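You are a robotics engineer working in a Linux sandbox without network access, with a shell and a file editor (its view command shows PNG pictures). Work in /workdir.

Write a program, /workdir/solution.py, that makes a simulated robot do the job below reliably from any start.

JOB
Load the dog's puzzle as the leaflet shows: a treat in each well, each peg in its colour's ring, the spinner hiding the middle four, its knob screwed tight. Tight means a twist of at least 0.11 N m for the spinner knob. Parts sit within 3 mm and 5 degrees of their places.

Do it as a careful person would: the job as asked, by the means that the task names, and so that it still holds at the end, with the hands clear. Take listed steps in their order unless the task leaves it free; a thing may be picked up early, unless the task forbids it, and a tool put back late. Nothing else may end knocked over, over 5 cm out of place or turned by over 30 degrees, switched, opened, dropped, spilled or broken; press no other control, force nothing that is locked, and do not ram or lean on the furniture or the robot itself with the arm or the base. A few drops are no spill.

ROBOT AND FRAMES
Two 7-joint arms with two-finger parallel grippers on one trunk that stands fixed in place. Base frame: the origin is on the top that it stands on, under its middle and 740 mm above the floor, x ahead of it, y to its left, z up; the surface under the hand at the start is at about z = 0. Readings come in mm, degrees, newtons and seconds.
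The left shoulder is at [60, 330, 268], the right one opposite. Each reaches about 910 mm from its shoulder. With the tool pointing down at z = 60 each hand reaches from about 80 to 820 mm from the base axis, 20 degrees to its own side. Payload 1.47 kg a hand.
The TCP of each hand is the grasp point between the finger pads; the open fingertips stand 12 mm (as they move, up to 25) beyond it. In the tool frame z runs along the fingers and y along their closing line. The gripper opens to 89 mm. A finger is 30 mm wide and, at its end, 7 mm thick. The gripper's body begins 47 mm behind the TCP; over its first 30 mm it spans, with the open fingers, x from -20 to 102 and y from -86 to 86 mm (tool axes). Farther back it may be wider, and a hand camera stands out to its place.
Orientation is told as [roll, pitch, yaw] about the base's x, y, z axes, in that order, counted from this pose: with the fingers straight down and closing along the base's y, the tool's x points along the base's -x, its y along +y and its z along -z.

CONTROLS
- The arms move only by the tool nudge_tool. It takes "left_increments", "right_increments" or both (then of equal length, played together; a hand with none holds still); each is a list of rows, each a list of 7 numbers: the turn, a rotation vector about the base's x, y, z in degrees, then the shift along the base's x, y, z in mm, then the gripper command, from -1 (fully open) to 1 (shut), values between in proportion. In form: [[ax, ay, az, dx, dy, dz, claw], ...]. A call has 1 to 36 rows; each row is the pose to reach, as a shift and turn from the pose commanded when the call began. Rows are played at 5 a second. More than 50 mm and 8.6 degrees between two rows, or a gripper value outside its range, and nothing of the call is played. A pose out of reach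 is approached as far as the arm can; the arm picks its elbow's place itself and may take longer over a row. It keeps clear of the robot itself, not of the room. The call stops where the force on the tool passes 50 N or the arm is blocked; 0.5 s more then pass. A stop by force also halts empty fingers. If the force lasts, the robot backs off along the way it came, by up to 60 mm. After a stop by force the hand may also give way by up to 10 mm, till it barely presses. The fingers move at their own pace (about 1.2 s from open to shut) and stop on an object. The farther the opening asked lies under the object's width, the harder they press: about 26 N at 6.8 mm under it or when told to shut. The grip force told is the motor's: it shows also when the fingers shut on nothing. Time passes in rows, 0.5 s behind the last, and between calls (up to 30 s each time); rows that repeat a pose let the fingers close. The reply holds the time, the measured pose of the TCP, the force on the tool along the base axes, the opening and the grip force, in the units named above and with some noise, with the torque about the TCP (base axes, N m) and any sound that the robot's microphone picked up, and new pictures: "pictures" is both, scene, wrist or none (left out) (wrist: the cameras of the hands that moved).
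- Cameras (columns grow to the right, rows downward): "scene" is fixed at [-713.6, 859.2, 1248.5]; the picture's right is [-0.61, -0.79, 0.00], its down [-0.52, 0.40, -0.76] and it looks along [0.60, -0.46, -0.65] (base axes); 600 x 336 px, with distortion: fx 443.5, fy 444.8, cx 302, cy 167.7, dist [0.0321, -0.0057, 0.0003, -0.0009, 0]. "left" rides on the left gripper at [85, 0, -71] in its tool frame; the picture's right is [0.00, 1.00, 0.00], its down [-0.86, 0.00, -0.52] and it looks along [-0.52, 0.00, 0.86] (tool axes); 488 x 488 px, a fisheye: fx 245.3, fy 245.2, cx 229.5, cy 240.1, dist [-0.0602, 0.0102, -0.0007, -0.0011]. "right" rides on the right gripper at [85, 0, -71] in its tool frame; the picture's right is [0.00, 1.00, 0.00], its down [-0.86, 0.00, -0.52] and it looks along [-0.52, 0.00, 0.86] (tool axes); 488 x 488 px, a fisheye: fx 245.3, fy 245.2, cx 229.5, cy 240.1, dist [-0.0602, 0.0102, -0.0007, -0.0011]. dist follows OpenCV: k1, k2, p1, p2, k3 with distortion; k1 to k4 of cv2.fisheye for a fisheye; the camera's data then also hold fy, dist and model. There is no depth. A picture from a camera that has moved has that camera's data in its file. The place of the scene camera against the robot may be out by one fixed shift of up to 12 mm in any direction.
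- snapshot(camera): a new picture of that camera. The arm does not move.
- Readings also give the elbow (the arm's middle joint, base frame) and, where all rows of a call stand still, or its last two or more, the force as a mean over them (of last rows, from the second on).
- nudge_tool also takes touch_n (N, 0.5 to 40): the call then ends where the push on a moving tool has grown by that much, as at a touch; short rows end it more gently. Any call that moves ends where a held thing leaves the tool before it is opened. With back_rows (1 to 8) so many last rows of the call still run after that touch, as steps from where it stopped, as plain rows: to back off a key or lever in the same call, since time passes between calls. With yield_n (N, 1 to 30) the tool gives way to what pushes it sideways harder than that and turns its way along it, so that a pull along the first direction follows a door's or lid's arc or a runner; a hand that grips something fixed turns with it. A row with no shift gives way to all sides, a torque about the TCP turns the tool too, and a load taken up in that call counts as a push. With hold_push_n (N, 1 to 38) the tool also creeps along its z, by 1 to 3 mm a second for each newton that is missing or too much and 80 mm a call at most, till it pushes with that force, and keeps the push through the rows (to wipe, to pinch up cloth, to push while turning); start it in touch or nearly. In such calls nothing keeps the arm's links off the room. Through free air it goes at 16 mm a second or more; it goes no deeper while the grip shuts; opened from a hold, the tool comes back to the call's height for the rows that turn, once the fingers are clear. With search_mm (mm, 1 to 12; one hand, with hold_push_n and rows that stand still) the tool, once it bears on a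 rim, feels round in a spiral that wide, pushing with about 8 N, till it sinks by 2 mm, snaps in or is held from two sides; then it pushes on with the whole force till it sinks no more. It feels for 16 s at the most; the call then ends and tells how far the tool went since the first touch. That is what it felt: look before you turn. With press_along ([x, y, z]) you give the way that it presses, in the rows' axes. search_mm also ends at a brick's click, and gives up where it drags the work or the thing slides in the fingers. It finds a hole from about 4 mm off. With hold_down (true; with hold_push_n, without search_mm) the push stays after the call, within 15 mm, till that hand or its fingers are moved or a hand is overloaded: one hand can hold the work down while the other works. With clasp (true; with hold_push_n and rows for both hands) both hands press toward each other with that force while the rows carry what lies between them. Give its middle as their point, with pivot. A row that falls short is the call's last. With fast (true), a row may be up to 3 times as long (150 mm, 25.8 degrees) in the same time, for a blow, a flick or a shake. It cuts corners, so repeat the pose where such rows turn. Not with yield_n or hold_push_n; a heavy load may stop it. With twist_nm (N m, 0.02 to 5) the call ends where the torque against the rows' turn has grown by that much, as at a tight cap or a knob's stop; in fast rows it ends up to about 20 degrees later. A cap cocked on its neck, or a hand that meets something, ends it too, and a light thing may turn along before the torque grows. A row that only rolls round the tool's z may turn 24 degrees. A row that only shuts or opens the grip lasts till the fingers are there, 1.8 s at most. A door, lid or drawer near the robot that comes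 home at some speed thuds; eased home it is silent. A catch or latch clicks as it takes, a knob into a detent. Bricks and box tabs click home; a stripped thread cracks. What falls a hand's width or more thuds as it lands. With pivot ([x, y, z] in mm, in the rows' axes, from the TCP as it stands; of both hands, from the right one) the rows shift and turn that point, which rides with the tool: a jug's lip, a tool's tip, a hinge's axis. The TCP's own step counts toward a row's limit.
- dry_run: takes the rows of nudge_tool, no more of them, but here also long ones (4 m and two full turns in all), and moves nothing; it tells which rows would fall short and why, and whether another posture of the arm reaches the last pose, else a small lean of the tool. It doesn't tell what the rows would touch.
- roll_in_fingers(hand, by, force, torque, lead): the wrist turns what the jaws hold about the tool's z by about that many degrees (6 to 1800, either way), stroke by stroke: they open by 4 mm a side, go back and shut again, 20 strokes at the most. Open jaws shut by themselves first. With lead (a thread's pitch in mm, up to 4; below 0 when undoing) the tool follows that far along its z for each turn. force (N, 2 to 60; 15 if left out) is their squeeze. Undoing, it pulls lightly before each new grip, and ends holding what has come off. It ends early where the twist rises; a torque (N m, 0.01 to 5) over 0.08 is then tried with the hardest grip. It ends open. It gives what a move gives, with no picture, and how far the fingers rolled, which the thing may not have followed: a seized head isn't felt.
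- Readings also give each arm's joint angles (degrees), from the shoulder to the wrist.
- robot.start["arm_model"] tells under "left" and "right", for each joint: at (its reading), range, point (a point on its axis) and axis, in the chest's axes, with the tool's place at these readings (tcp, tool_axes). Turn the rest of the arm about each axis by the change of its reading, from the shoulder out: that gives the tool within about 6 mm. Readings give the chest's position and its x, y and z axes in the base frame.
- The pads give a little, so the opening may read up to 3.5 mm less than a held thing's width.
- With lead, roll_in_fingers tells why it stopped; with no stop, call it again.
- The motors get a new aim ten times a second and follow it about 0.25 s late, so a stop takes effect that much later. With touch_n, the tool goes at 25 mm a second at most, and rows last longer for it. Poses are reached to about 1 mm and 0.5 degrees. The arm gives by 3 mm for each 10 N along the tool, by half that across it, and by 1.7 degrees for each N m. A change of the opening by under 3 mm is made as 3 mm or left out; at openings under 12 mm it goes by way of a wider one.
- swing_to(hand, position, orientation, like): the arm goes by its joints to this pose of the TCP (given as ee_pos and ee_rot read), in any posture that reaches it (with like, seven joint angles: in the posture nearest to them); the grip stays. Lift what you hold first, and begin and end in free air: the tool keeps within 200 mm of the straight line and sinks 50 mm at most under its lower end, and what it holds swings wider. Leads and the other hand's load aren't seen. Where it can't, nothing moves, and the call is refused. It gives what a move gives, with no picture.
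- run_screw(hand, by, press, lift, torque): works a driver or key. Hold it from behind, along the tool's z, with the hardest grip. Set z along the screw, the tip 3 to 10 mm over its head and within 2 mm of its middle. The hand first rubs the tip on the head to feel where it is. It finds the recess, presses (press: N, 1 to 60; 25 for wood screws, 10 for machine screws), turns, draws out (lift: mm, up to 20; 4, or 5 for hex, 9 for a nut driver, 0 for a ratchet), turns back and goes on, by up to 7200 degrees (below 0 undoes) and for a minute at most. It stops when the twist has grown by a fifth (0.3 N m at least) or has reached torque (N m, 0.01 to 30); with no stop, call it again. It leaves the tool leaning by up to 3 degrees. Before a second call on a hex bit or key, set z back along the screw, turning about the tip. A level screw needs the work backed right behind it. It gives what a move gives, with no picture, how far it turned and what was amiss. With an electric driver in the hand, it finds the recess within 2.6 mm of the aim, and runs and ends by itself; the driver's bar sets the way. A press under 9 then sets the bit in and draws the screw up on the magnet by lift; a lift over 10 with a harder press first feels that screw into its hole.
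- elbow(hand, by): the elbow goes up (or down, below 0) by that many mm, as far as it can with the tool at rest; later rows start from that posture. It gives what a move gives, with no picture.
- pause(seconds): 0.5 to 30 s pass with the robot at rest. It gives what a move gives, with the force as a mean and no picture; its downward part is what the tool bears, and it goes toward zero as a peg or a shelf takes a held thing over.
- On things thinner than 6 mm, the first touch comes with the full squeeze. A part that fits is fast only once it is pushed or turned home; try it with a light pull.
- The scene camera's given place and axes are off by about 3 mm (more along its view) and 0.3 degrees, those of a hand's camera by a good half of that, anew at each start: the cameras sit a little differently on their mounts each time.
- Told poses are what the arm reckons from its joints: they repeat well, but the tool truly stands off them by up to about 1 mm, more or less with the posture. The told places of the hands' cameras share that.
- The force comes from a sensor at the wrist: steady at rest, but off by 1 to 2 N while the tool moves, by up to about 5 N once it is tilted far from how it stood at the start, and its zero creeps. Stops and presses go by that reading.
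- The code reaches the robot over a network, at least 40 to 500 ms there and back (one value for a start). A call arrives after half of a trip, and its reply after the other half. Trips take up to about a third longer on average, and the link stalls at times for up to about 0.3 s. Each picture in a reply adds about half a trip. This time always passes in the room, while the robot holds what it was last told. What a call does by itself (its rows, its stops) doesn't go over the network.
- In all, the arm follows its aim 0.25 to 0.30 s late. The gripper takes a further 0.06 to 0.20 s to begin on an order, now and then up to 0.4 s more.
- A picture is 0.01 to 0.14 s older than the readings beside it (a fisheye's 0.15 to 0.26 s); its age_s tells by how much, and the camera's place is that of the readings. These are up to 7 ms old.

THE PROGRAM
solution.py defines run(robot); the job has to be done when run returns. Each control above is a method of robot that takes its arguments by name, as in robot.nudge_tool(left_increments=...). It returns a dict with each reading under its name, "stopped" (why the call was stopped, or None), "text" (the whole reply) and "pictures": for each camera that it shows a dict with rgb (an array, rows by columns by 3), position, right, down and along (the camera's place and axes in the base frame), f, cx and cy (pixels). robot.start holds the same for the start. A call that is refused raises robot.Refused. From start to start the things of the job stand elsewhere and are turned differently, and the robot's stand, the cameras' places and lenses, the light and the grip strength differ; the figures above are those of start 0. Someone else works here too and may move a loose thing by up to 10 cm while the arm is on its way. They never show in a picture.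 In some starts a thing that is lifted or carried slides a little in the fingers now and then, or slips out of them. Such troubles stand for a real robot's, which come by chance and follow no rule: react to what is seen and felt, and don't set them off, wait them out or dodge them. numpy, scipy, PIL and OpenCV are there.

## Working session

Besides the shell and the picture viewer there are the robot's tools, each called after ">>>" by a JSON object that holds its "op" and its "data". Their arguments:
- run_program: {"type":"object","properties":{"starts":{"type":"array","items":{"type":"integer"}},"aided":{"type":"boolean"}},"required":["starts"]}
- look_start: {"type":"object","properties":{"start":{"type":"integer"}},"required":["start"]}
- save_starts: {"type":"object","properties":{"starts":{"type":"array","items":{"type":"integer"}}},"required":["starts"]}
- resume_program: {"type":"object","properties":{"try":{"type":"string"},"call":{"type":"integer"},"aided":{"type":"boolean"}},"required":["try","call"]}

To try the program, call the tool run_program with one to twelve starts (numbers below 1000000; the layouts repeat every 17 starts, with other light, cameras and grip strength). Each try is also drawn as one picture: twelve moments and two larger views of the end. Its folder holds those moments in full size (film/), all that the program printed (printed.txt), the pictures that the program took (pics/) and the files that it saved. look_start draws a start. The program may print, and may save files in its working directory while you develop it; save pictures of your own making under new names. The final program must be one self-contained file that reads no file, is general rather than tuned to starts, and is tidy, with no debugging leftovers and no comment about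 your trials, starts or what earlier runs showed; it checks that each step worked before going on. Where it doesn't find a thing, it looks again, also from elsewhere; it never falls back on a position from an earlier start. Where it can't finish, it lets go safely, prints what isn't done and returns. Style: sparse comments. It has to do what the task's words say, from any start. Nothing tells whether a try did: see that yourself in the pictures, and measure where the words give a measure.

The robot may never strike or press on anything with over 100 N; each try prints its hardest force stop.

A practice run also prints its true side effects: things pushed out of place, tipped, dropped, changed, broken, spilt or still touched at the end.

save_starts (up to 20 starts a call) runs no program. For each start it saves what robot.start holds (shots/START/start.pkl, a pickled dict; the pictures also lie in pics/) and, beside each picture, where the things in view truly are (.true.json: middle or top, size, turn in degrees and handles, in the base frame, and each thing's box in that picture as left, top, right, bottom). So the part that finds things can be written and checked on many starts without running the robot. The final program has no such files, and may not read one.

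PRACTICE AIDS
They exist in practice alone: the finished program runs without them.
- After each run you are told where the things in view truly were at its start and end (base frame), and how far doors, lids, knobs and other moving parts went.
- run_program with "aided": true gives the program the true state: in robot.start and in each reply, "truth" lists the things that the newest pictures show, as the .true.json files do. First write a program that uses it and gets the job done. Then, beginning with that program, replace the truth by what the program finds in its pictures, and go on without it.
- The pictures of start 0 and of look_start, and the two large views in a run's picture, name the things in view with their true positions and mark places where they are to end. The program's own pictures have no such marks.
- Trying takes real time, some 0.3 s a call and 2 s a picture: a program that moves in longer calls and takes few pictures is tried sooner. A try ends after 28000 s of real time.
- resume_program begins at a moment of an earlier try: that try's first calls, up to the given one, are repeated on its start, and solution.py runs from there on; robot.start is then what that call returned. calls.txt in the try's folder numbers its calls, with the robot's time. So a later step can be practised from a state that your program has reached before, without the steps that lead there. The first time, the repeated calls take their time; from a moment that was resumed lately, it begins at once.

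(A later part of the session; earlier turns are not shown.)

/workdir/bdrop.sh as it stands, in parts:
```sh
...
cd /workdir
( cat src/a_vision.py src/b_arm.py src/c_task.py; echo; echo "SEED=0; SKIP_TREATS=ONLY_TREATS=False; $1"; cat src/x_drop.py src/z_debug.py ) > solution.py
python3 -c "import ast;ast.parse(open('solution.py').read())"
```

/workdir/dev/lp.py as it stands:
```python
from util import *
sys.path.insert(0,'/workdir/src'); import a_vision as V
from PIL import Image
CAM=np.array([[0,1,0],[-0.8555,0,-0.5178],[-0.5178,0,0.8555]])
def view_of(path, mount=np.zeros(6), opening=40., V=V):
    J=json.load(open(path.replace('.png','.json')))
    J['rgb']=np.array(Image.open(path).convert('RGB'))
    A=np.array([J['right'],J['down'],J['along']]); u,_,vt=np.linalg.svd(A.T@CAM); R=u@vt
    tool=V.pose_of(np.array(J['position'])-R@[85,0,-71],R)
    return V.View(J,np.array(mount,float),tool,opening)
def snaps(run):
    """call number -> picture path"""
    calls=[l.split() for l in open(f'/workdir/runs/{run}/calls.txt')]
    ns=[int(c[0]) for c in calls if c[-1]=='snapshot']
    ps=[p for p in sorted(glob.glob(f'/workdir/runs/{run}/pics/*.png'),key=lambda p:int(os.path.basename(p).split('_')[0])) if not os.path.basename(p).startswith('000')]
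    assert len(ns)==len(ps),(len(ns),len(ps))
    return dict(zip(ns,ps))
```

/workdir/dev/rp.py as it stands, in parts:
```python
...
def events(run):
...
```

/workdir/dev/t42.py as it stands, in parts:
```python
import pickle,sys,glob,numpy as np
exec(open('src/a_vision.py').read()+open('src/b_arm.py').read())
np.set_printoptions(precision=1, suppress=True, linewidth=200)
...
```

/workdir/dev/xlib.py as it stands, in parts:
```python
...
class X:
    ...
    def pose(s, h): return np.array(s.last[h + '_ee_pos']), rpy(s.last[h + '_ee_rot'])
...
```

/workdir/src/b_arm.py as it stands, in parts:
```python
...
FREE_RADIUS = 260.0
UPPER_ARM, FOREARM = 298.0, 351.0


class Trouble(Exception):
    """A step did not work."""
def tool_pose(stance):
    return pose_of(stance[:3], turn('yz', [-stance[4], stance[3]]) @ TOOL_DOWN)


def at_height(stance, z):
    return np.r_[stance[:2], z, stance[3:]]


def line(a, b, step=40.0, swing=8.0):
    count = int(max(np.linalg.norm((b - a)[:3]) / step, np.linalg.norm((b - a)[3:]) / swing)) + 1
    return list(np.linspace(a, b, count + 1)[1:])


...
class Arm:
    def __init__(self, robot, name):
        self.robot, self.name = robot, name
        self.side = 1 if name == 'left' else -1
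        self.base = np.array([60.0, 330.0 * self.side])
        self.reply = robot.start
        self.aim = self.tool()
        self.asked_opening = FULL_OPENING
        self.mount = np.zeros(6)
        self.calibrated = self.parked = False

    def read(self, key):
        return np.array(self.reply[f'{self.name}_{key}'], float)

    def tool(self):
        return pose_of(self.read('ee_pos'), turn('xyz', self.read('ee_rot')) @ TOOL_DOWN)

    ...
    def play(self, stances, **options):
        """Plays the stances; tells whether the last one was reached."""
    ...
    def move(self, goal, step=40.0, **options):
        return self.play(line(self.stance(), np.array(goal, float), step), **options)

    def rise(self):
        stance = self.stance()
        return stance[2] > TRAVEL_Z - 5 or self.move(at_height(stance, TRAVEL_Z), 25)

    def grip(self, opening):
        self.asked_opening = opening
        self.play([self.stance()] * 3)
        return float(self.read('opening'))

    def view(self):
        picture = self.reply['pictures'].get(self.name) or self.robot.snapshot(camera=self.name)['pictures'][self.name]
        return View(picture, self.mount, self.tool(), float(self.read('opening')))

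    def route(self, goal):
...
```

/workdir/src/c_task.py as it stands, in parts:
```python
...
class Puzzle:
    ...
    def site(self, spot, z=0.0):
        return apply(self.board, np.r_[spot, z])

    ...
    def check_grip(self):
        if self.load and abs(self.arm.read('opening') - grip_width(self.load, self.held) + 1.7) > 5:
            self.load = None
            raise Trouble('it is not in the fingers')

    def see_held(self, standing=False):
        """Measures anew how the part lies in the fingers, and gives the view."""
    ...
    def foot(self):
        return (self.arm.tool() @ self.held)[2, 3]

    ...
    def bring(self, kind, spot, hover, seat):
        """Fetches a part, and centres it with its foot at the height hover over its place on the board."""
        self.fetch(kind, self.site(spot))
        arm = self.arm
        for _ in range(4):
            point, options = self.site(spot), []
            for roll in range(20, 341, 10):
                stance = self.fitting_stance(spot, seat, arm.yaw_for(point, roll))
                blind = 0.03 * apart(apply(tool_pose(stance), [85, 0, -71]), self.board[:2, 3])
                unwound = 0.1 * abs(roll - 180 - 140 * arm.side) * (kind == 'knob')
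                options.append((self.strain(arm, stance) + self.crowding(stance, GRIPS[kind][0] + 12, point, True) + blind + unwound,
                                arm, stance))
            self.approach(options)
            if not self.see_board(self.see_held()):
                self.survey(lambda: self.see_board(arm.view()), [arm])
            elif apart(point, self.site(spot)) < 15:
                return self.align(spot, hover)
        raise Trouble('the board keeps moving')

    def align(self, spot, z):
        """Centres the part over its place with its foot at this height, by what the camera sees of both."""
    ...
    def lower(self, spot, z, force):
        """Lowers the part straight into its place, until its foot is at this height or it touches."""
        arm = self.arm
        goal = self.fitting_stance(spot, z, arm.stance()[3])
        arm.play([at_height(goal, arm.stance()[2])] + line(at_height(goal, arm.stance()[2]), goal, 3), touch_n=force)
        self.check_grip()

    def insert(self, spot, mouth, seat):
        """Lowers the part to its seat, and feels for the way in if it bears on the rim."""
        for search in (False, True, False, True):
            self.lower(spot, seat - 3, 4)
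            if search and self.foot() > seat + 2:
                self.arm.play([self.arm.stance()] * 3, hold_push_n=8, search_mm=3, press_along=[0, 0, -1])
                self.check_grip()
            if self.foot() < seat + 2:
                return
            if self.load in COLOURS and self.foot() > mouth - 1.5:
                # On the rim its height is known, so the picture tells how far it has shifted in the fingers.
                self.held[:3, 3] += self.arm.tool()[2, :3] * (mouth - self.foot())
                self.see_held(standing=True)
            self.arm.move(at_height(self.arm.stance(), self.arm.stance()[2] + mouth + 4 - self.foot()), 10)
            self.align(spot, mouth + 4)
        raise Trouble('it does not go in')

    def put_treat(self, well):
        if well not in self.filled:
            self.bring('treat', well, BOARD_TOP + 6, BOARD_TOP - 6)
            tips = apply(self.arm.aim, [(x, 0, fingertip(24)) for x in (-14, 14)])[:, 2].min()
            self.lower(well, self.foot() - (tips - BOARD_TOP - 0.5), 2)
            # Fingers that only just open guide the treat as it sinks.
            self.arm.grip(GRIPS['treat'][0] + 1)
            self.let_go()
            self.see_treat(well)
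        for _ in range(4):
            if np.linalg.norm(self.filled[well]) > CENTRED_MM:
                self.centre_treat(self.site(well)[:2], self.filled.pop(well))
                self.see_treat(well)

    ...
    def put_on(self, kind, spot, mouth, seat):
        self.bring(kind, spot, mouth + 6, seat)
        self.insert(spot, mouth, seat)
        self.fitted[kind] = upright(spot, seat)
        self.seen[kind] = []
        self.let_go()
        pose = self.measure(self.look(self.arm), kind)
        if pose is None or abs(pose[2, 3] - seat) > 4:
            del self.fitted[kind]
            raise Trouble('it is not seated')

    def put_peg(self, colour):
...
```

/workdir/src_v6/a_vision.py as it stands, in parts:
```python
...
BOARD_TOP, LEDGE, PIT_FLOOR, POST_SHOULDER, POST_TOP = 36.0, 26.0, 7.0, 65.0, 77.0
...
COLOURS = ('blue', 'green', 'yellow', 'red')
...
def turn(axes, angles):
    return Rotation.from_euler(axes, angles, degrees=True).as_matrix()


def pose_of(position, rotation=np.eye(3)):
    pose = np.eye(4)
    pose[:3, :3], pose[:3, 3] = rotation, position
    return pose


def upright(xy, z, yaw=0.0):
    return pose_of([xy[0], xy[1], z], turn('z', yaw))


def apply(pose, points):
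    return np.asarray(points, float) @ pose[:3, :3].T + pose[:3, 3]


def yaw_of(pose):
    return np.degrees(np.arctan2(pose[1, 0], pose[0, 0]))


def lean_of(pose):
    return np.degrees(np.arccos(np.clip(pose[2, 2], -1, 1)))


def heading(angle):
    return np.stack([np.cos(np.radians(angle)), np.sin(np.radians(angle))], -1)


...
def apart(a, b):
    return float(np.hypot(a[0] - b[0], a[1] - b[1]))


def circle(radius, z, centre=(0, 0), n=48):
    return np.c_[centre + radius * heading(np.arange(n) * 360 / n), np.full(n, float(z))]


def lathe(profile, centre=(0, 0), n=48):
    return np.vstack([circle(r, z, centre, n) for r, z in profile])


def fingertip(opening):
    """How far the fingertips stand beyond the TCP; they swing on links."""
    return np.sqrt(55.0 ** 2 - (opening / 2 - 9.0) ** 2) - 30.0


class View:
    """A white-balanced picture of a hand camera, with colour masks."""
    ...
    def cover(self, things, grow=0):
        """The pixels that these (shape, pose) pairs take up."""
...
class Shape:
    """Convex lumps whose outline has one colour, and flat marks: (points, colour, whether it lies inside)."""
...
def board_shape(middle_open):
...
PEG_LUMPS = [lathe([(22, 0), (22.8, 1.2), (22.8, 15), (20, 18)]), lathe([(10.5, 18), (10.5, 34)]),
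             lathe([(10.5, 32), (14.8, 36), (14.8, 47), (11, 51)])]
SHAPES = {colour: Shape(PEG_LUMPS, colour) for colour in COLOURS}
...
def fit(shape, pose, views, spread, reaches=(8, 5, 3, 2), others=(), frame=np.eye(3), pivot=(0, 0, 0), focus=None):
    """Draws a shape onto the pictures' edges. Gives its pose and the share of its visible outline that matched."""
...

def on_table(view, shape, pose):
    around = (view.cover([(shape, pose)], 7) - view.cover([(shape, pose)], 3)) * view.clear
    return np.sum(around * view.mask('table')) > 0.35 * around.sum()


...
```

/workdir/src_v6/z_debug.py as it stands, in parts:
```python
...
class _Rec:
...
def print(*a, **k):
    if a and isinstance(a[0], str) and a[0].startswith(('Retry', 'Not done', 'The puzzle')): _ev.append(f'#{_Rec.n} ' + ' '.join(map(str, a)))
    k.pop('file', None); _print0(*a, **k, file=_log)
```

View /tmp/m.png

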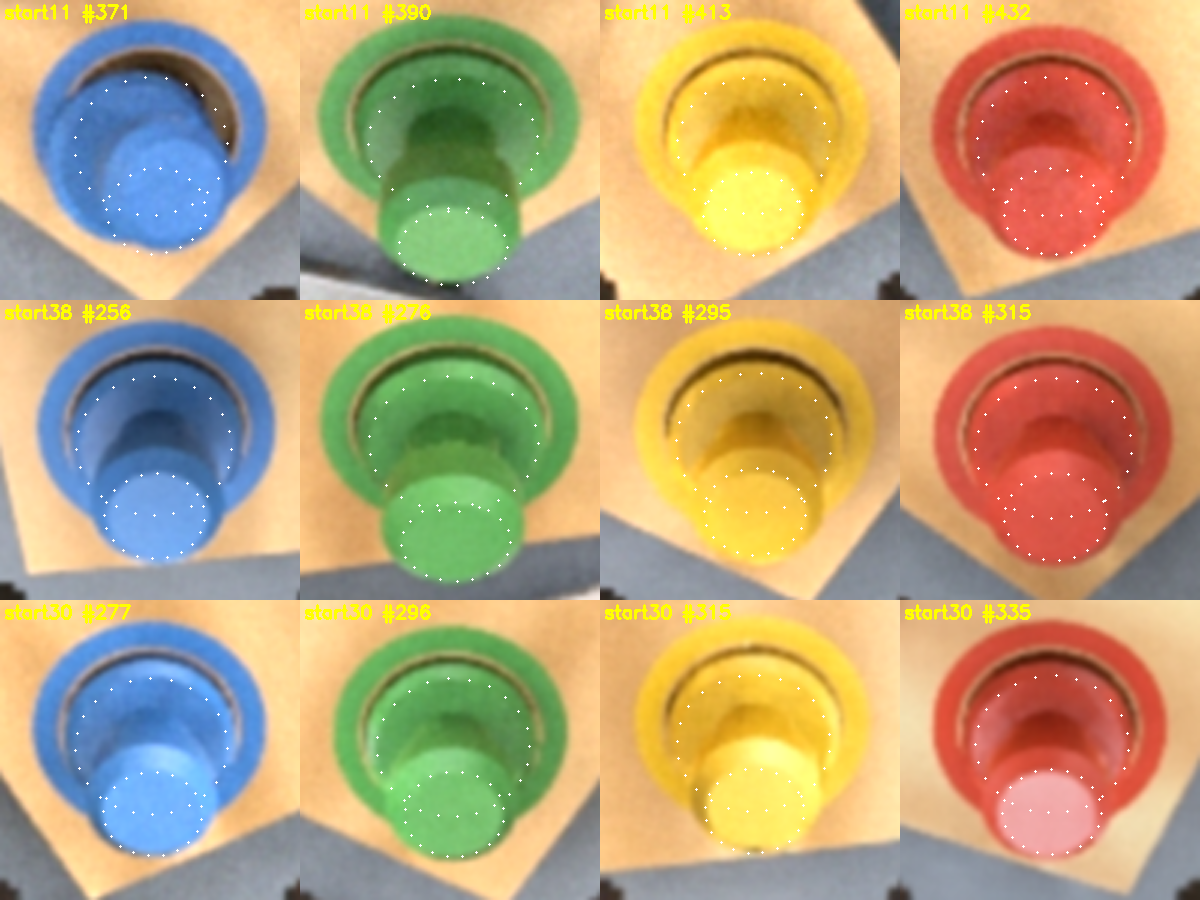

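```bash
cd /workdir && cp -r src src_v7 && python3 - <<'E'
p='src/b_arm.py'
s=open(p).read()
s=s.replace("UPPER_ARM, FOREARM = 298.0, 351.0\n","UPPER_ARM, FOREARM = 298.0, 351.0\nCAMERA_IN_TOOL = np.array([85.0, 0.0, -71.0])\n")
s=s.replace("        self.mount = np.zeros(6)\n","        self.mount, self.camera_shifts = np.zeros(6), []\n")
s=s.replace("""        return View(picture, self.mount, self.tool(), float(self.read('opening')))
""","""        # The told place of the camera lies off the tool's readings by a steady shift.
        self.camera_shifts.append(picture['position'] - apply(self.tool(), CAMERA_IN_TOOL))
        picture = {**picture, 'position': picture['position'] - np.median(self.camera_shifts, 0)}
        return View(picture, self.mount, self.tool(), float(self.read('opening')))
""")
open(p,'w').write(s)

p='src/a_vision.py'
s=open(p).read()
s=s.replace('''def on_table(view, shape, pose):''','''def peg_is_seated(view, colour, well, others):
    """Tells whether a peg that sits square in the well at this point fits the picture better than one that hangs on the rim."""
    def match(pose):
        return fit(SHAPES[colour], pose, [view], (1, 1, 0.3, 0.3, 0.3, 0), (4, 3, 2), others)[1]
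    hanging = max(match(pose_of(np.r_[well[:2] + shift * heading(side), LEDGE + 5], turn('yz', [-12, side])))
                  for side in range(0, 360, 45) for shift in (3, 8))
    return match(upright(well, LEDGE)) > max(0.25, hanging)


def on_table(view, shape, pose):''')
open(p,'w').write(s)

p='src/c_task.py'
s=open(p).read()
s=s.replace("apply(tool_pose(stance), [85, 0, -71])","apply(tool_pose(stance), CAMERA_IN_TOOL)")
open(p,'w').write(s)
E
sed -n '/^def flat_treat/,/^def peg_is/p' src/a_vision.py
cd dev && cat > t58.py <<'E'
from rp import *
res=[]
for run in sorted(os.path.basename(d) for p in sys.argv[1:] for d in glob.glob(f'/workdir/runs/{p}*')):
    for what,kind,k,view,p,lean,board in events(run):
        if what!='measure': continue
        oth=[(V.SHAPES['spinner'],board@V.upright((0,0),36)),(V.SHAPES['knob'],board@V.upright((0,0),65))]
        b,_=V.fit(V.board_shape(False),board,[view],(3,3,0.5,.1,.1,1),(5,3,2),others=[(V.SHAPES[kind],V.upright(p,26))]+oth)
        w=min(V.apply(b,np.c_[V.CORNER_WELLS,np.full(4,26)]),key=lambda q:V.apart(q,p))
        out=[]
        for cut in (0,1):
            shape=V.SHAPES[kind] if not cut else V.Shape([V.lathe([(22.8,8),(22.8,15),(20,18)])]+V.PEG_LUMPS[1:],kind)
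            def match(pose): return V.fit(shape,pose,[view],(1,1,.3,.3,.3,0),(4,3,2))[1]
            h=max(match(V.pose_of(np.r_[w[:2]+s*V.heading(a),31],V.turn('yz',[-12,a]))) for a in range(0,360,45) for s in (3,8))
            m=match(V.upright(w,26)); out+=[m-h,m]
        res.append((*out,run,kind,k))
for j in (0,2):
    res.sort(key=lambda r:r[j])
    for r in res[:8]: print(np.array(r[:4]),r[4:])
    print()
a=np.array([r[:4] for r in res]); print(len(a),np.percentile(a,[0,5,50,95,100],axis=0))
E
time python3 t58.py 026 028 029 2>&1 | cut -c1-400
```

```text
def flat_treat(view, well):
    """The pose of a treat in the well at this point if its filling is seen as a level circle, or else None."""
    shape = Shape(marks=SHAPES['treat'].marks[1:])
    pose, match = fit(shape, upright(well, PIT_FLOOR), [view], (4, 4, 0, 0, 0, 0))
    misses = edge_misses(view, pose, find_edges(view, shape, pose, 2, np.zeros(view.clear.shape)))
    level = match > 0.9 and misses.var() < 0.04 and -0.2 < misses.mean() < 0.4
    return pose if level and apart(pose[:2, 3], well) < 6.5 else None


def peg_is_seated(view, colour, well, others):
[-0.25  0.26 -0.28  0.38] ('028_start48', 'yellow', 353)
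[-0.21  0.4   0.03  0.57] ('026_start36', 'yellow', 286)
[-0.2   0.38 -0.17  0.44] ('028_start51', 'red', 360)
[-0.19  0.5   0.17  0.68] ('028_start52', 'red', 343)
[-0.19  0.41 -0.04  0.58] ('026_start40', 'yellow', 284)
[-0.17  0.46 -0.14  0.44] ('028_start48', 'red', 373)
[-0.17  0.42 -0.06  0.54] ('028_start45', 'yellow', 325)
[-0.17  0.49  0.1   0.66] ('028_start43', 'yellow', 301)

[-0.25  0.26 -0.28  0.38] ('028_start48', 'yellow', 353)
[ 0.04  0.55 -0.22  0.37] ('026_start32', 'yellow', 279)
[ 0.12  0.69 -0.18  0.45] ('028_start46', 'yellow', 346)
[-0.2   0.38 -0.17  0.44] ('028_start51', 'red', 360)
[-0.01  0.61 -0.16  0.41] ('026_start38', 'yellow', 295)
[-0.13  0.52 -0.15  0.46] ('026_start37', 'green', 286)
[-0.1   0.49 -0.14  0.45] ('028_start53', 'red', 351)
[-0.07  0.49 -0.14  0.47] ('026_start42', 'yellow', 290)

112 [[-0.25  0.26 -0.28  0.37]
 [-0.17  0.41 -0.15  0.42]
 [-0.01  0.58  0.02  0.58]
 [ 0.12  0.69  0.21  0.76]
 [ 0.19  0.81  0.37  0.87]]
real	0m34.621s
user	0m34.459s
sys	0m0.472s
```

```bash
cd /workdir/dev && cat > t59.py <<'E'
from rp import *
res=[]
SEAT=V.Shape([V.lathe([(22.8,11),(22.8,15),(20,18)])]+V.PEG_LUMPS[1:]); RING=V.Shape([V.circle(31.75,10)])
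for run in sorted(os.path.basename(d) for p in sys.argv[1:] for d in glob.glob(f'/workdir/runs/{p}*')):
    for what,kind,k,view,p,lean,board in events(run):
        if what!='measure': continue
        oth=[(V.SHAPES['spinner'],board@V.upright((0,0),36)),(V.SHAPES['knob'],board@V.upright((0,0),65))]
        w=min(V.apply(board,np.c_[V.CORNER_WELLS,np.full(4,26)]),key=lambda q:V.apart(q,p)); spot=V.apply(np.linalg.inv(board),w)[:2]
        b,_=V.fit(V.board_shape(False),board,[view],(3,3,0.5,.1,.1,1),(5,3,2),others=[(V.SHAPES[kind],V.upright(p,26))]+oth,focus=spot)
        w=V.apply(b,np.r_[spot,36]); g=V.upright(w,26)
        mask=view.mask(kind); out=[]
        for e in (2,3):
            inside=cv2.erode(view.cover([(SEAT,g)]),cv2.getStructuringElement(cv2.MORPH_ELLIPSE,(2*e+1,)*2))*view.clear
            around=(view.cover([(SEAT,g),(RING,g)],10)-view.cover([(SEAT,g),(RING,g)],e))*view.clear
            out+=[(inside*(1-mask)).sum(),(around*mask).sum()]
        res.append((*out,inside.sum(),run,kind,k))
for j in (2,3):
    res.sort(key=lambda r:-r[j])
    for r in res[:10]: print(np.array(r[:5]),r[5:])
    print()
a=np.array([r[:5] for r in res]); print(len(a),np.percentile(a,[0,5,50,95,100],axis=0))
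E
time python3 t59.py 026 028 029 2>&1 | cut -c1-400
```

```text
[ 704.    0.  676.    0. 2689.] ('026_start36', 'yellow', 286)
[ 652.    0.  626.    0. 2471.] ('026_start30', 'red', 335)
[ 599.    0.  564.    0. 2677.] ('028_start48', 'yellow', 353)
[ 313.    0.  240.    0. 2446.] ('029_start11', 'blue', 371)
[ 122.    0.  122.    0. 2479.] ('026_start30', 'yellow', 315)
[  57.    0.   52.    0. 2505.] ('026_start40', 'yellow', 284)
[  43.    0.   34.    0. 2507.] ('026_start40', 'blue', 245)
[  55.    0.   34.    0. 3259.] ('028_start48', 'blue', 314)
[  13.    0.   12.    0. 2636.] ('026_start36', 'blue', 238)
[  10.    0.   10.    0. 2508.] ('028_start49', 'red', 361)

[ 704.    0.  676.    0. 2689.] ('026_start36', 'yellow', 286)
[ 652.    0.  626.    0. 2471.] ('026_start30', 'red', 335)
[ 599.    0.  564.    0. 2677.] ('028_start48', 'yellow', 353)
[ 313.    0.  240.    0. 2446.] ('029_start11', 'blue', 371)
[ 122.    0.  122.    0. 2479.] ('026_start30', 'yellow', 315)
[  57.    0.   52.    0. 2505.] ('026_start40', 'yellow', 284)
[  43.    0.   34.    0. 2507.] ('026_start40', 'blue', 245)
[  55.    0.   34.    0. 3259.] ('028_start48', 'blue', 314)
[  13.    0.   12.    0. 2636.] ('026_start36', 'blue', 238)
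[  10.    0.   10.    0. 2508.] ('028_start49', 'red', 361)

112 [[   0.      0.      0.      0.   2324.  ]
 [   0.      0.      0.      0.   2341.85]
 [   0.      0.      0.      0.   2498.  ]
 [  55.9     0.     42.1     0.   2973.1 ]
 [ 704.      0.    676.      0.   3259.  ]]
real	0m8.633s
user	0m8.279s
sys	0m0.707s
```

```bash
cd /workdir && python3 - <<'E'
p='src/a_vision.py'
s=open(p).read()
s=s[:s.index("def peg_is_seated")]+s[s.index("def on_table("):]
open(p,'w').write(s)

p='src/c_task.py'
s=open(p).read()
s=s.replace("line(at_height(goal, arm.stance()[2]), goal, 3), touch_n=force)","line(at_height(goal, arm.stance()[2]), goal, 1.5), touch_n=force)")
old=s[s.index("    def insert(self"):s.index("    def put_treat(")]
new='''    def insert(self, spot, mouth, seat):
        """Lowers the part to its seat, and feels for the way in if it bears on the rim."""
        arm, peg = self.arm, self.load in COLOURS
        # The push of a spiral search would swing a peg in the fingers, so that is tried at a few places instead.
        for shift, search in ((0, False), (0, True), (1.5, False), (-1.5, True)):
            self.lower(spot + peg * shift * heading(arm.stance()[3] - yaw_of(self.board)), seat - 3, 4)
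            if search and not peg and self.foot() > seat + 2:
                arm.play([arm.stance()] * 3, hold_push_n=8, search_mm=3, press_along=[0, 0, -1])
                self.check_grip()
            if self.foot() < seat + 2:
                return
            if peg and self.foot() > mouth - 1.5:
                # On the rim its height is known, so the picture tells how far it has shifted in the fingers.
                self.held[:3, 3] += arm.tool()[2, :3] * (mouth - self.foot())
                self.see_held(standing=True)
            arm.move(at_height(arm.stance(), arm.stance()[2] + mouth + 4 - self.foot()), 10)
            self.align(spot, mouth + 4)
        raise Trouble('it does not go in')

'''
s=s.replace(old,new)
s=s.replace("""        if pose is None or abs(pose[2, 3] - seat) > 4:
            del self.fitted[kind]
            raise Trouble('it is not seated')
""","""        if pose is None or abs(pose[2, 3] - seat) > 4 or kind in COLOURS and not self.press_home(self.site(spot, seat + SHAPES[kind].height)):
            del self.fitted[kind]
            raise Trouble('it is not seated')

    def press_home(self, top):
        \"\"\"Presses lightly on the head of a peg with the shut fingers; tells whether they meet it at this point.\"\"\"
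        arm = self.arm
        arm.grip(0)
        stance = arm.stance()
        stance[:3] += top + [0, 0, 11 * abs(np.tan(np.radians(stance[4])))] - apply(tool_pose(stance), [0, 0, fingertip(0)])
        arm.move(at_height(stance, stance[2] + 14), 20)
        arm.move(at_height(stance, stance[2] - 4), 1, touch_n=3)
        miss = arm.stance()[2] - stance[2]
        arm.rise()
        return abs(miss) < 2.5
""")
open(p,'w').write(s)
E
cat bdrop.sh src/x_drop.py
```

```text
#!/bin/bash
# usage: bdrop.sh 'python settings'
cd /workdir
( cat src/a_vision.py src/b_arm.py src/c_task.py; echo; echo "SEED=0; SKIP_TREATS=ONLY_TREATS=False; $1"; cat src/x_drop.py src/z_debug.py ) > solution.py
python3 -c "import ast;ast.parse(open('solution.py').read())"


# ---- practice harness: the program itself lets parts go, to exercise the recovery
import random as _rnd
_PLAN = PLAN
_grasps0, _align0, _ex0, _work0 = Puzzle.grasps, Puzzle.align, Puzzle.examine, Puzzle.work
def _next(self, kind):
    return _PLAN[0][1] if _PLAN and _PLAN[0][0] == ('peg' if kind in COLOURS else kind) else None
def _grasps(self, kind, pose, target):
    opts = _grasps0(self, kind, pose, target)
    if (_next(self, kind) or '').startswith('side') and lean_of(pose) < 6:
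        opts = [(p + self.crowding(s2, 45, pose[:2, 3]), a, s2) for p, a, s in opts for s2 in [self.grasp_stance(kind, pose, s[3], 30)]]
    return sorted(opts, key=lambda o: o[0])
def _align(self, spot, z):
    mode = _next(self, self.load)
    if mode is None or mode == 'none':
        if mode: _PLAN.pop(0)
        return _align0(self, spot, z)
    _PLAN.pop(0)
    a = self.arm; how, where = mode.split('-')
    for _ in range(999):
        loc = np.array([_rnd.uniform(-230, 230), _rnd.uniform(-170, 170)])
        if where == 'pit': loc = np.array(spot, float)
        xy = self.site(loc)[:2]
        ob = on_board(self.board, xy, -15); off = not on_board(self.board, xy, 16)
        far = all(apart(xy, c[:2]) > c[2] + 50 for c in self.columns())
        if where == 'pit' or far and 300 < apart(xy, a.base) < 560 and 150 < xy[0] < 470 and \
                {'board': ob and min(apart(loc, w) for w in WELLS) > 33, 'table': off and not on_board(self.board, xy, 60), 'wall': off and on_board(self.board, xy, 19),
                 'any': True}[where]: break
    _off = np.array([_rnd.uniform(-5, 5), _rnd.uniform(-5, 5), 0])
    floor = 36 if where in ('board', 'pit') else 0
    tilt = -55 if how in ('side', 'tilt') else a.stance()[4]
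    def st(roll):
        yaw = a.yaw_for(xy, roll); R = tool_pose([0, 0, 0, yaw, tilt]); P = R @ self.held
        mid = apply(P, [0, 0, 8]); low = SHAPES[self.load].levels(P)[0]; mid = mid + (where == 'pit') * _off
        return np.r_[xy - mid[:2], (floor + 4 - low) if how == 'side' else 140, yaw, tilt]
    ss = [st(r) for r in range(20, 341, 20)]
    s = self.approach([(self.strain(a, s) + self.crowding(s, 45, None, floor > 0) + _rnd.random() * 5, a, s) for s in ss])
    a.move(s, 5, touch_n=4)
    w = a.asked_opening; a.grip(50); a.rise(); a.grip(0)
    print(f'Retrying: HARNESS let {self.load} go, {mode} at {xy.round()}')
    self.check_grip()
def _examine(self, xy):
    _ex0(self, xy)
    name = {'treat': 'treat', 'knob': 'knob', 'spinner': 'clover'}.get(self.kind, 'peg')
    tr = next((R['truth'] for _, _, R in self.robot.log[::-1] if isinstance(R, dict) and 'truth' in R), [])
    tr = tr['things'] if isinstance(tr, dict) else tr
    odd = [(t['centre'], t['tilt']) for t in tr if name in t['name'] and 'tin' not in t['name'] and (t['tilt'] % 180 > 3 or t['centre'][2] not in (12, 16)) and apart(t['centre'], xy) < 220]
    s = self.stray; odd = str(odd).replace('.0', '')
    print(f"Retrying: EXAMINED {self.kind} stray", None if s is None else (apply(s, [0, 0, SHAPES[self.kind].height / 2]).round(1), round(lean_of(s))), 'truth', odd)
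Puzzle.grasps, Puzzle.align, Puzzle.examine = _grasps, _align, _examine
_fw0 = find_in_well
def find_in_well(views, well, others):
    p = _fw0(views, well, others)
    tr = next((R['truth'] for _, _, R in _Rec.me.log[::-1] if isinstance(R, dict) and 'truth' in R), [])
    tr = tr['things'] if isinstance(tr, dict) else tr
    t = [((t['centre'][:2] - well).round().tolist(), t['tilt']) for t in tr if t['name'] == 'dog treat' and apart(t['centre'], well) < 20]
    if t or p is not None: print('Retrying: WEDGED', None if p is None else round(lean_of(p)), t)
    return p
def _work(self):
    _rnd.seed(int(abs(self.robot.start['left_ee_pos'][0]) * 10) + SEED)
    if SKIP_TREATS: self.put_treat = lambda well: None
    if ONLY_TREATS: self.put_on = self.put_knob = self.square_spinner = self.put_peg = lambda *a: None
    return _work0(self)
Puzzle.work = _work
```

```bash
cd /workdir && cat > src/x_cock.py <<'E'


# ---- practice harness: pegs are first let go on the rim of their rings
import random as _rnd
_ins0, _ph0, _work0, _ex0 = Puzzle.insert, Puzzle.press_home, Puzzle.work, Puzzle.examine
_done = set()
def _truth(xy, r=30):
    tr = next((R['truth'] for _, _, R in _Rec.me.log[::-1] if isinstance(R, dict) and 'truth' in R), [])
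    tr = tr['things'] if isinstance(tr, dict) else tr
    return [((t['centre'] - np.r_[xy[:2], 0]).round().tolist(), t['tilt']) for t in tr if 'peg' in t['name'] and apart(t['centre'], xy) < r]
def _ins(self, spot, mouth, seat):
    if self.load in _done or self.load not in COLOURS: return _ins0(self, spot, mouth, seat)
    _done.add(self.load); d = _rnd.uniform(3, 10)
    self.lower(spot + d * heading(_rnd.uniform(0, 360)), mouth, 3)
    print(f'Retrying: HARNESS {self.load} let go {d:.1f} off')
def _ph(self, top):
    t = _truth(top); r = _ph0(self, top)
    print(f'Retrying: PRESS {r} {t}'); return r
def _examine(self, xy):
    _ex0(self, xy); s = self.stray
    print(f"Retrying: EXAMINED", None if s is None else ((apply(s, [0, 0, 25.5]) - np.r_[xy, 0]).round(1), round(lean_of(s))), _truth(xy))
def _work(self):
    _rnd.seed(int(abs(self.robot.start['left_ee_pos'][0]) * 10) + SEED)
    self.put_treat = self.put_knob = self.square_spinner = lambda *a: None
    po = self.put_on
    self.put_on = lambda kind, *a: po(kind, *a) if kind in COLOURS else None
    return _work0(self)
Puzzle.insert, Puzzle.press_home, Puzzle.work, Puzzle.examine = _ins, _ph, _work, _examine
E
( cat src/a_vision.py src/b_arm.py src/c_task.py; echo; echo "SEED=0"; cat src/x_cock.py src/z_debug.py ) > solution.py; python3 -c "import ast;ast.parse(open('solution.py').read())"
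```

```text
(no output)
```

>>> {"op": "run_program", "data": {"starts": [11,2,30], "aided": true}}

```text
start 11: the program ran to its end; ended at 3311 s after 1218 calls; force stops 0; side effects: none; picture: runs/030_start11/film.png
truly, at the start (base frame, mm): dog puzzle board middle [345.0, -256.0, 39.0], turned -91.0 degrees; dog treat middle [134.0, 121.0, 12.0], turned -62.0 degrees; dog treat middle [157.0, 71.0, 12.0], turned -62.0 degrees; dog treat middle [188.0, 22.0, 12.0], turned -62.0 degrees; dog treat middle [213.0, -32.0, 12.0], turned -62.0 degrees; dog treat middle [186.0, 147.0, 12.0], turned -62.0 degrees; dog treat middle [209.0, 97.0, 12.0], turned -62.0 degrees; dog treat middle [238.0, 50.0, 12.0], turned -62.0 degrees; dog treat middle [263.0, -2.0, 12.0], turned -62.0 degrees; puzzle peg middle [426.0, -542.0, 26.0], turned -6.0 degrees; puzzle peg middle [310.0, -481.0, 26.0], turned -131.0 degrees; puzzle peg middle [164.0, -261.0, 26.0], turned -141.0 degrees; puzzle peg middle [514.0, -233.0, 26.0], turned 37.0 degrees; clover spinner middle [540.0, 54.0, 14.0], turned -179.0 degrees; spinner knob middle [539.0, -369.0, 10.0], turned 145.0 degrees; leaflet middle [684.0, -265.0, 133.0], turned -90.0 degrees
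truly, at the end (base frame, mm): dog puzzle board middle [345.0, -256.0, 39.0], turned -91.0 degrees; dog treat middle [134.0, 121.0, 12.0], turned -62.0 degrees; dog treat middle [157.0, 71.0, 12.0], turned -62.0 degrees; dog treat middle [188.0, 22.0, 12.0], turned -62.0 degrees; dog treat middle [213.0, -32.0, 12.0], turned -62.0 degrees; dog treat middle [186.0, 147.0, 12.0], turned -62.0 degrees; dog treat middle [209.0, 97.0, 12.0], turned -62.0 degrees; dog treat middle [238.0, 50.0, 12.0], turned -62.0 degrees; dog treat middle [263.0, -2.0, 12.0], turned -62.0 degrees; puzzle peg middle [426.0, -542.0, 26.0], turned -6.0 degrees; puzzle peg middle [310.0, -481.0, 26.0], turned -131.0 degrees; puzzle peg middle [164.0, -261.0, 26.0], turned -141.0 degrees; puzzle peg middle [291.0, -368.0, 55.0], turned -30.0 degrees; clover spinner middle [540.0, 54.0, 14.0], turned -179.0 degrees; spinner knob middle [539.0, -369.0, 10.0], turned 145.0 degrees; fruit hopper middle [260.0, 675.0, 23.0], turned -90.0 degrees
XAMINED None []
#365 EXAMINED (array([-176.1,  121.2,   44.5]), 131) []
#371 not where it was
#379 EXAMINED None [([9.0, 11.0, 55.0], 19)]
#416 EXAMINED None []
#422 EXAMINED None []
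#429 EXAMINED None []
#437 EXAMINED None []
#446 EXAMINED None []
#455 EXAMINED None []
#463 EXAMINED None [([-10.0, 19.0, 26.0], 0)]
#469 EXAMINED None []
#477 EXAMINED None []
#485 EXAMINED None []
#493 EXAMINED None []
#502 EXAMINED None []
#511 EXAMINED None []
#521 EXAMINED None []
#527 EXAMINED None []
#533 EXAMINED None []
#539 EXAMINED None []
#545 EXAMINED None []
#549 EXAMINED None []
#556 EXAMINED None []
#564 EXAMINED None []
#564 not found
#571 EXAMINED None []
#607 EXAMINED None []
#613 EXAMINED None []
#620 EXAMINED None []
#629 EXAMINED None []
#639 EXAMINED None []
#648 EXAMINED None []
#656 EXAMINED None [([-10.0, 19.0, 26.0], 0)]
#662 EXAMINED None []
#670 EXAMINED None []
#679 EXAMINED None []
#688 EXAMINED None []
#697 EXAMINED None []
#706 EXAMINED None []
#715 EXAMINED None []
#722 EXAMINED None []
#729 EXAMINED None []
#737 EXAMINED None []
#743 EXAMINED None []
#747 EXAMINED None []
#753 EXAMINED None []
#761 EXAMINED None []
#761 not found
#768 EXAMINED None []
#806 EXAMINED None []
#812 EXAMINED None []
#819 EXAMINED (array([ -29.7, -212. ,   49.7]), 19) []
#828 not where it was
#836 EXAMINED None [([6.0, 3.0, 55.0], 19)]
#873 EXAMINED None []
#879 EXAMINED None []
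#886 EXAMINED None []
#894 EXAMINED None []
#904 EXAMINED None []
#913 EXAMINED None []
#921 EXAMINED None [([-10.0, 19.0, 26.0], 0)]
#927 EXAMINED None []
#935 EXAMINED None []
#943 EXAMINED None []
#951 EXAMINED None []
#960 EXAMINED None []
#969 EXAMINED None []
#979 EXAMINED None []
#985 EXAMINED None []
#991 EXAMINED None []
#998 EXAMINED None []
#1004 EXAMINED None []
#1008 EXAMINED None []
#1014 EXAMINED None []
#1022 EXAMINED None []
#1022 not found
#1029 EXAMINED None []
#1066 EXAMINED None []
#1072 EXAMINED None []
#1079 EXAMINED None []
#1087 EXAMINED None []
#1096 EXAMINED None []
#1104 EXAMINED None []
#1112 EXAMINED None [([-10.0, 19.0, 26.0], 0)]
#1118 EXAMINED None []
#1126 EXAMINED None []
#1135 EXAMINED None []
#1144 EXAMINED None []
#1153 EXAMINED None []
#1162 EXAMINED None []
#1172 EXAMINED None []
#1178 EXAMINED None []
#1184 EXAMINED None []
#1192 EXAMINED None []
#1197 EXAMINED None []
#1201 EXAMINED None []
#1207 EXAMINED None []
#1216 EXAMINED None []
#1216 not found
#1218 Not done: the blue peg, the green peg, the yellow peg, the red peg, the turn of the spinner

start 2: the program ran to its end; ended at 1525 s after 718 calls; force stops 0; side effects: none; picture: runs/030_start2/film.png
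truly, at the start (base frame, mm): dog puzzle board middle [234.0, -97.0, 39.0], turned 15.0 degrees; dog treat middle [202.0, 306.0, 12.0], turned -82.0 degrees; dog treat middle [205.0, 251.0, 12.0], turned -82.0 degrees; dog treat middle [217.0, 194.0, 12.0], turned -82.0 degrees; dog treat middle [221.0, 135.0, 12.0], turned -82.0 degrees; dog treat middle [259.0, 312.0, 12.0], turned -82.0 degrees; dog treat middle [263.0, 257.0, 12.0], turned -82.0 degrees; dog treat middle [273.0, 203.0, 12.0], turned -82.0 degrees; dog treat middle [279.0, 145.0, 12.0], turned -82.0 degrees; puzzle peg middle [533.0, -415.0, 26.0], turned 173.0 degrees; puzzle peg middle [267.0, -352.0, 26.0], turned -4.0 degrees; puzzle peg middle [450.0, -321.0, 26.0], turned 91.0 degrees; puzzle peg middle [487.0, -192.0, 26.0], turned -50.0 degrees; clover spinner middle [464.0, 210.0, 14.0], turned -131.0 degrees; spinner knob middle [199.0, -305.0, 10.0], turned 91.0 degrees; leaflet middle [686.0, -109.0, 133.0], turned -89.0 degrees
truly, at the end (base frame, mm): dog puzzle board middle [234.0, -97.0, 39.0], turned 15.0 degrees; dog treat middle [202.0, 306.0, 12.0], turned -82.0 degrees; dog treat middle [205.0, 251.0, 12.0], turned -82.0 degrees; dog treat middle [217.0, 194.0, 12.0], turned -82.0 degrees; dog treat middle [221.0, 135.0, 12.0], turned -82.0 degrees; dog treat middle [259.0, 312.0, 12.0], turned -82.0 degrees; dog treat middle [263.0, 257.0, 12.0], turned -82.0 degrees; dog treat middle [273.0, 203.0, 12.0], turned -82.0 degrees; dog treat middle [279.0, 145.0, 12.0], turned -82.0 degrees; puzzle peg middle [112.0, -75.0, 52.0], turned 87.0 degrees; puzzle peg middle [331.0, -18.0, 52.0], turned 122.0 degrees; puzzle peg middle [138.0, -176.0, 52.0], turned 89.0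 degrees; puzzle peg middle [358.0, -119.0, 52.0], turned -17.0 degrees; clover spinner middle [464.0, 210.0, 14.0], turned -131.0 degrees; spinner knob middle [199.0, -305.0, 10.0], turned 91.0 degrees; treat tin middle [240.0, 225.0, 5.0], turned -82.0 degrees
#28 HARNESS blue let go 9.7 off
#31 it is not seated
#38 EXAMINED (array([-12.3, -19.9,  45.9]), 74) [([-12.0, -20.0, 46.0], 73)]
#60 EXAMINED None [([-3.0, -4.0, 26.0], 0)]
#84 PRESS True [([1.0, 0.0, 52.0], 0)]
#100 HARNESS green let go 9.0 off
#103 it is not seated
#119 EXAMINED None [([19.0, -14.0, 46.0], 73)]
#155 EXAMINED None []
#161 EXAMINED None []
#168 EXAMINED (array([-169.6,  -23. ,   45.7]), 73) []
#192 EXAMINED None [([0.0, 1.0, 26.0], 0)]
#215 PRESS True [([0.0, 1.0, 52.0], 0)]
#232 HARNESS yellow let go 5.2 off
#239 PRESS False [([2.0, 3.0, 56.0], 19)]
#239 it is not seated
#246 EXAMINED None [([2.0, 5.0, 56.0], 19)]
#282 EXAMINED None [([13.0, -16.0, 56.0], 19)]
#288 EXAMINED None []
#295 EXAMINED None []
#303 EXAMINED None []
#312 EXAMINED None []
#320 EXAMINED None []
#328 EXAMINED None []
#334 EXAMINED None []
#342 EXAMINED None []
#349 EXAMINED None []
#357 EXAMINED None []
#365 EXAMINED None []
#373 EXAMINED None []
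#382 EXAMINED None []
#388 EXAMINED None []
#394 EXAMINED None []
#401 EXAMINED None [([-22.0, -16.0, 52.0], 0)]
#406 EXAMINED None []
#410 EXAMINED None []
#416 EXAMINED None []
#424 EXAMINED None []
#427 not where it was
#434 EXAMINED (array([ -35. , -104. ,   56.4]), 19) []
#458 EXAMINED None [([-1.0, 1.0, 26.0], 0)]
#485 PRESS True [([0.0, 0.0, 52.0], 0)]
#502 HARNESS red let go 5.9 off
#505 it is not seated
#514 EXAMINED None [([2.0, -7.0, 55.0], 19)]
#551 EXAMINED None [([11.0, -18.0, 52.0], 0)]
#557 EXAMINED None []
#564 EXAMINED None []
#573 EXAMINED None []
#581 EXAMINED None []
#589 EXAMINED None []
#598 EXAMINED None []
#604 EXAMINED None []
#612 EXAMINED None []
#621 EXAMINED None []
#631 EXAMINED None []
#640 EXAMINED None []
#649 EXAMINED None []
#658 EXAMINED None []
#665 EXAMINED (array([-47.6, -76.9,  54.3]), 19) []
#691 EXAMINED None [([1.0, -1.0, 26.0], 0)]
#716 PRESS True [([0.0, 0.0, 52.0], 0)]
#718 The puzzle is loaded.

start 30: the program ran to its end; ended at 3341 s after 1199 calls; force stops 0; side effects: none; picture: runs/030_start30/film.png
truly, at the start (base frame, mm): dog puzzle board middle [275.0, -14.0, 39.0], turned -93.0 degrees; dog treat middle [214.0, 414.0, 12.0], turned -81.0 degrees; dog treat middle [218.0, 359.0, 12.0], turned -81.0 degrees; dog treat middle [231.0, 302.0, 12.0], turned -81.0 degrees; dog treat middle [236.0, 243.0, 12.0], turned -81.0 degrees; dog treat middle [271.0, 421.0, 12.0], turned -81.0 degrees; dog treat middle [276.0, 366.0, 12.0], turned -81.0 degrees; dog treat middle [288.0, 312.0, 12.0], turned -81.0 degrees; dog treat middle [294.0, 254.0, 12.0], turned -81.0 degrees; puzzle peg middle [300.0, -352.0, 26.0], turned 140.0 degrees; puzzle peg middle [142.0, -223.0, 26.0], turned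 21.0 degrees; puzzle peg middle [487.0, -87.0, 26.0], turned -72.0 degrees; puzzle peg middle [486.0, 10.0, 26.0], turned 176.0 degrees; clover spinner middle [493.0, 381.0, 14.0], turned 73.0 degrees; spinner knob middle [422.0, -243.0, 10.0], turned 24.0 degrees; treat tin middle [254.0, 333.0, 5.0], turned -81.0 degrees
truly, at the end (base frame, mm): dog puzzle board middle [275.0, -14.0, 39.0], turned -93.0 degrees; dog treat middle [214.0, 414.0, 12.0], turned -81.0 degrees; dog treat middle [218.0, 359.0, 12.0], turned -81.0 degrees; dog treat middle [231.0, 302.0, 12.0], turned -81.0 degrees; dog treat middle [236.0, 243.0, 12.0], turned -81.0 degrees; dog treat middle [271.0, 421.0, 12.0], turned -81.0 degrees; dog treat middle [276.0, 366.0, 12.0], turned -81.0 degrees; dog treat middle [288.0, 312.0, 12.0], turned -81.0 degrees; dog treat middle [294.0, 254.0, 12.0], turned -81.0 degrees; puzzle peg middle [300.0, -352.0, 26.0], turned 140.0 degrees; puzzle peg middle [142.0, -223.0, 26.0], turned 21.0 degrees; puzzle peg middle [487.0, -87.0, 26.0], turned -72.0 degrees; puzzle peg middle [213.0, -122.0, 56.0], turned 121.0 degrees; clover spinner middle [493.0, 381.0, 14.0], turned 73.0 degrees; spinner knob middle [422.0, -243.0, 10.0], turned 24.0 degrees; treat tin middle [254.0, 333.0, 5.0], turned -81.0 degrees
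INED None []
#230 EXAMINED None []
#235 EXAMINED None []
#241 EXAMINED None []
#250 EXAMINED None []
#250 not found
#257 EXAMINED None []
#293 EXAMINED None []
#299 EXAMINED None []
#306 EXAMINED None []
#315 EXAMINED None []
#324 EXAMINED None []
#332 EXAMINED None []
#341 EXAMINED None []
#347 EXAMINED None []
#356 EXAMINED None []
#365 EXAMINED None []
#374 EXAMINED None []
#383 EXAMINED None []
#393 EXAMINED None []
#402 EXAMINED None []
#409 EXAMINED None []
#416 EXAMINED None []
#425 EXAMINED None []
#431 EXAMINED None []
#436 EXAMINED None []
#442 EXAMINED None []
#450 EXAMINED None []
#450 not found
#458 EXAMINED None []
#501 EXAMINED None []
#508 EXAMINED None []
#515 EXAMINED None []
#523 EXAMINED None []
#533 EXAMINED None []
#542 EXAMINED None []
#551 EXAMINED None []
#558 EXAMINED (array([-241. , -120.3,   63.2]), 11) []
#565 not where it was
#575 EXAMINED None [([-12.0, -4.0, 56.0], 22)]
#616 EXAMINED None []
#623 EXAMINED None []
#630 EXAMINED None []
#639 EXAMINED None []
#649 EXAMINED (array([-99.8, 198.3,  40.3]), 120) []
#656 not where it was
#667 EXAMINED None [([-15.0, -25.0, 56.0], 22)]
#710 EXAMINED None []
#717 EXAMINED None []
#724 EXAMINED None []
#733 EXAMINED None []
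#742 EXAMINED None []
#751 EXAMINED None []
#760 EXAMINED None []
#767 EXAMINED None []
#775 EXAMINED None []
#784 EXAMINED None []
#794 EXAMINED None []
#803 EXAMINED None []
#812 EXAMINED None []
#821 EXAMINED None []
#828 EXAMINED None []
#835 EXAMINED None []
#845 EXAMINED None []
#851 EXAMINED None []
#857 EXAMINED None []
#863 EXAMINED None []
#871 EXAMINED None []
#871 not found
#879 EXAMINED None []
#921 EXAMINED None []
#928 EXAMINED None []
#935 EXAMINED None []
#943 EXAMINED None []
#952 EXAMINED None []
#961 EXAMINED None []
#970 EXAMINED None []
#977 EXAMINED (array([-241.1, -120.3,   63. ]), 10) []
#985 not where it was
#994 EXAMINED None [([-11.0, -4.0, 56.0], 22)]
#1039 EXAMINED None []
#1046 EXAMINED None []
#1053 EXAMINED None []
#1062 EXAMINED None []
#1072 EXAMINED None []
#1082 EXAMINED None []
#1092 EXAMINED None []
#1099 EXAMINED None []
#1108 EXAMINED None []
#1118 EXAMINED None []
#1128 EXAMINED None []
#1138 EXAMINED None []
#1148 EXAMINED None []
#1158 EXAMINED None []
#1165 EXAMINED None []
#1169 EXAMINED None []
#1174 EXAMINED None []
#1179 EXAMINED None []
#1183 EXAMINED None []
#1189 EXAMINED None []
#1197 EXAMINED None []
#1197 not found
#1199 Not done: the blue peg, the green peg, the yellow peg, the red peg, the turn of the spinner
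```

```bash
cd /workdir && grep -n "press_home\|camera_shifts" src/[abc]_*.py | cut -c1-150; for s in 11 30; do echo == $s; grep -n "HARNESS\|PRESS\|not seated" runs/030_start$s/log.txt | head -4; grep "stray " runs/030_start$s/log.txt | head -6; done; echo == 2; grep "stray \|HARNESS\|PRESS" runs/030_start2/log.txt | awk '/HARNESS/{n=0} {if(n++<5)print}' | cut -c1-150
```

```text
src/b_arm.py:44:        self.mount, self.camera_shifts = np.zeros(6), []
src/b_arm.py:117:        self.camera_shifts.append(picture['position'] - apply(self.tool(), CAMERA_IN_TOOL))
src/b_arm.py:118:        picture = {**picture, 'position': picture['position'] - np.median(self.camera_shifts, 0)}
src/c_task.py:582:        if pose is None or abs(pose[2, 3] - seat) > 4 or kind in COLOURS and not self.press_home(self.site(spot, seat + SHAPES[kind]
src/c_task.py:586:    def press_home(self, top):
== 11
45:Retrying: HARNESS blue let go 6.6 off
54:Retrying: PRESS False [([-0.0, 0.0, 55.0], 19)]
55:Retrying: it is not seated
   stray blue from [ 294.12 -368.24   44.  ] mid [ 291.61 -368.22   55.07] lean 23 low 23.0 m0.63
   stray blue from [ 293.6 -368.2   45. ] mid [ 291.67 -367.77   54.66] lean 23 low 22.6 m0.49
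   stray blue from [ 293.57 -369.6    44.  ] mid [ 292.16 -370.89   55.19] lean 26 low 22.7 m0.60
   stray blue from [ 298.41 -367.17   45.  ] mid [ 293.67 -367.34   52.08] lean 23 low 20.0 m0.59
   stray blue from [ 300.12 -372.15   47.  ] mid [ 293.52 -370.97   55.63] lean 17 low 24.9 m0.74
   stray blue from [ 293.78 -367.8    44.  ] mid [ 291.1  -368.15   54.64] lean 21 low 22.9 m0.58
== 30
58:Retrying: HARNESS blue let go 3.1 off
63:Retrying: it is not seated
   stray blue from [ 218.09 -123.45   44.  ] mid [ 213.58 -122.17   55.5 ] lean 22 low 23.6 m0.58
   stray blue from [ 218.2  -121.38   48.  ] mid [ 216.09 -118.02   56.94] lean 31 low 23.8 m0.53
   stray blue from [ 218.92 -125.37   40.  ] mid [ 214.71 -123.9    40.6 ] lean 124 low 16.4 m0.48
   stray blue from [ 216.81 -122.78   33.5 ] mid [ 204.17 -113.18   28.75] lean 124 low 4.4 m0.70
   stray blue from [ 211.98 -121.05   44.  ] mid [ 207.54 -119.34   54.7 ] lean 3 low 28.1 m0.52
   stray blue from [ 217.86 -123.09   45.  ] mid [ 213.36 -121.92   55.63] lean 23 low 23.6 m0.59
== 2
Retrying: HARNESS blue let go 9.7 off
   stray blue from [ 353.22 -125.52   46.  ] mid [ 349.53 -131.12   45.86] lean 74 low 17.2 m0.73
Retrying: PRESS True [([1.0, 0.0, 52.0], 0)]
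Retrying: HARNESS green let go 9.0 off
   stray green from [ 144.19 -179.25   46.  ] mid [ 150.17 -182.5    45.57] lean 74 low 16.9 m0.64
   stray green from [ 141.39 -178.19   42.5 ] mid [ 150.42 -183.01   45.69] lean 73 low 16.7 m0.79
Retrying: PRESS True [([0.0, 1.0, 52.0], 0)]
Retrying: HARNESS yellow let go 5.2 off
Retrying: PRESS False [([2.0, 3.0, 56.0], 19)]
   stray yellow from [331.61 -18.07  39.  ] mid [331.68 -16.92  30.85] lean 134 low 5.2 m0.46
   stray yellow from [331.3  -18.34  40.  ] mid [332.53 -18.23  30.24] lean 139 low 3.7 m0.50
   stray yellow from [330.26 -15.94  46.  ] mid [332.39 -15.27  56.65] lean 21 low 25.0 m0.71
Retrying: HARNESS red let go 5.9 off
   stray red from [110.73 -73.95  42.  ] mid [113.54 -75.29  29.71] lean 142 low 2.8 m0.49
   stray red from [118.58 -70.96  47.  ] mid [112.72 -77.33  54.49] lean 19 low 23.3 m0.67
   stray red from [643.66 426.42   9.5 ] mid [643.49 421.07   3.69] lean 77 low -23.9 m0.26
   stray red from [111.18 -73.96  43.  ] mid [112.43 -76.88  54.31] lean 19 low 23.0 m0.83
```

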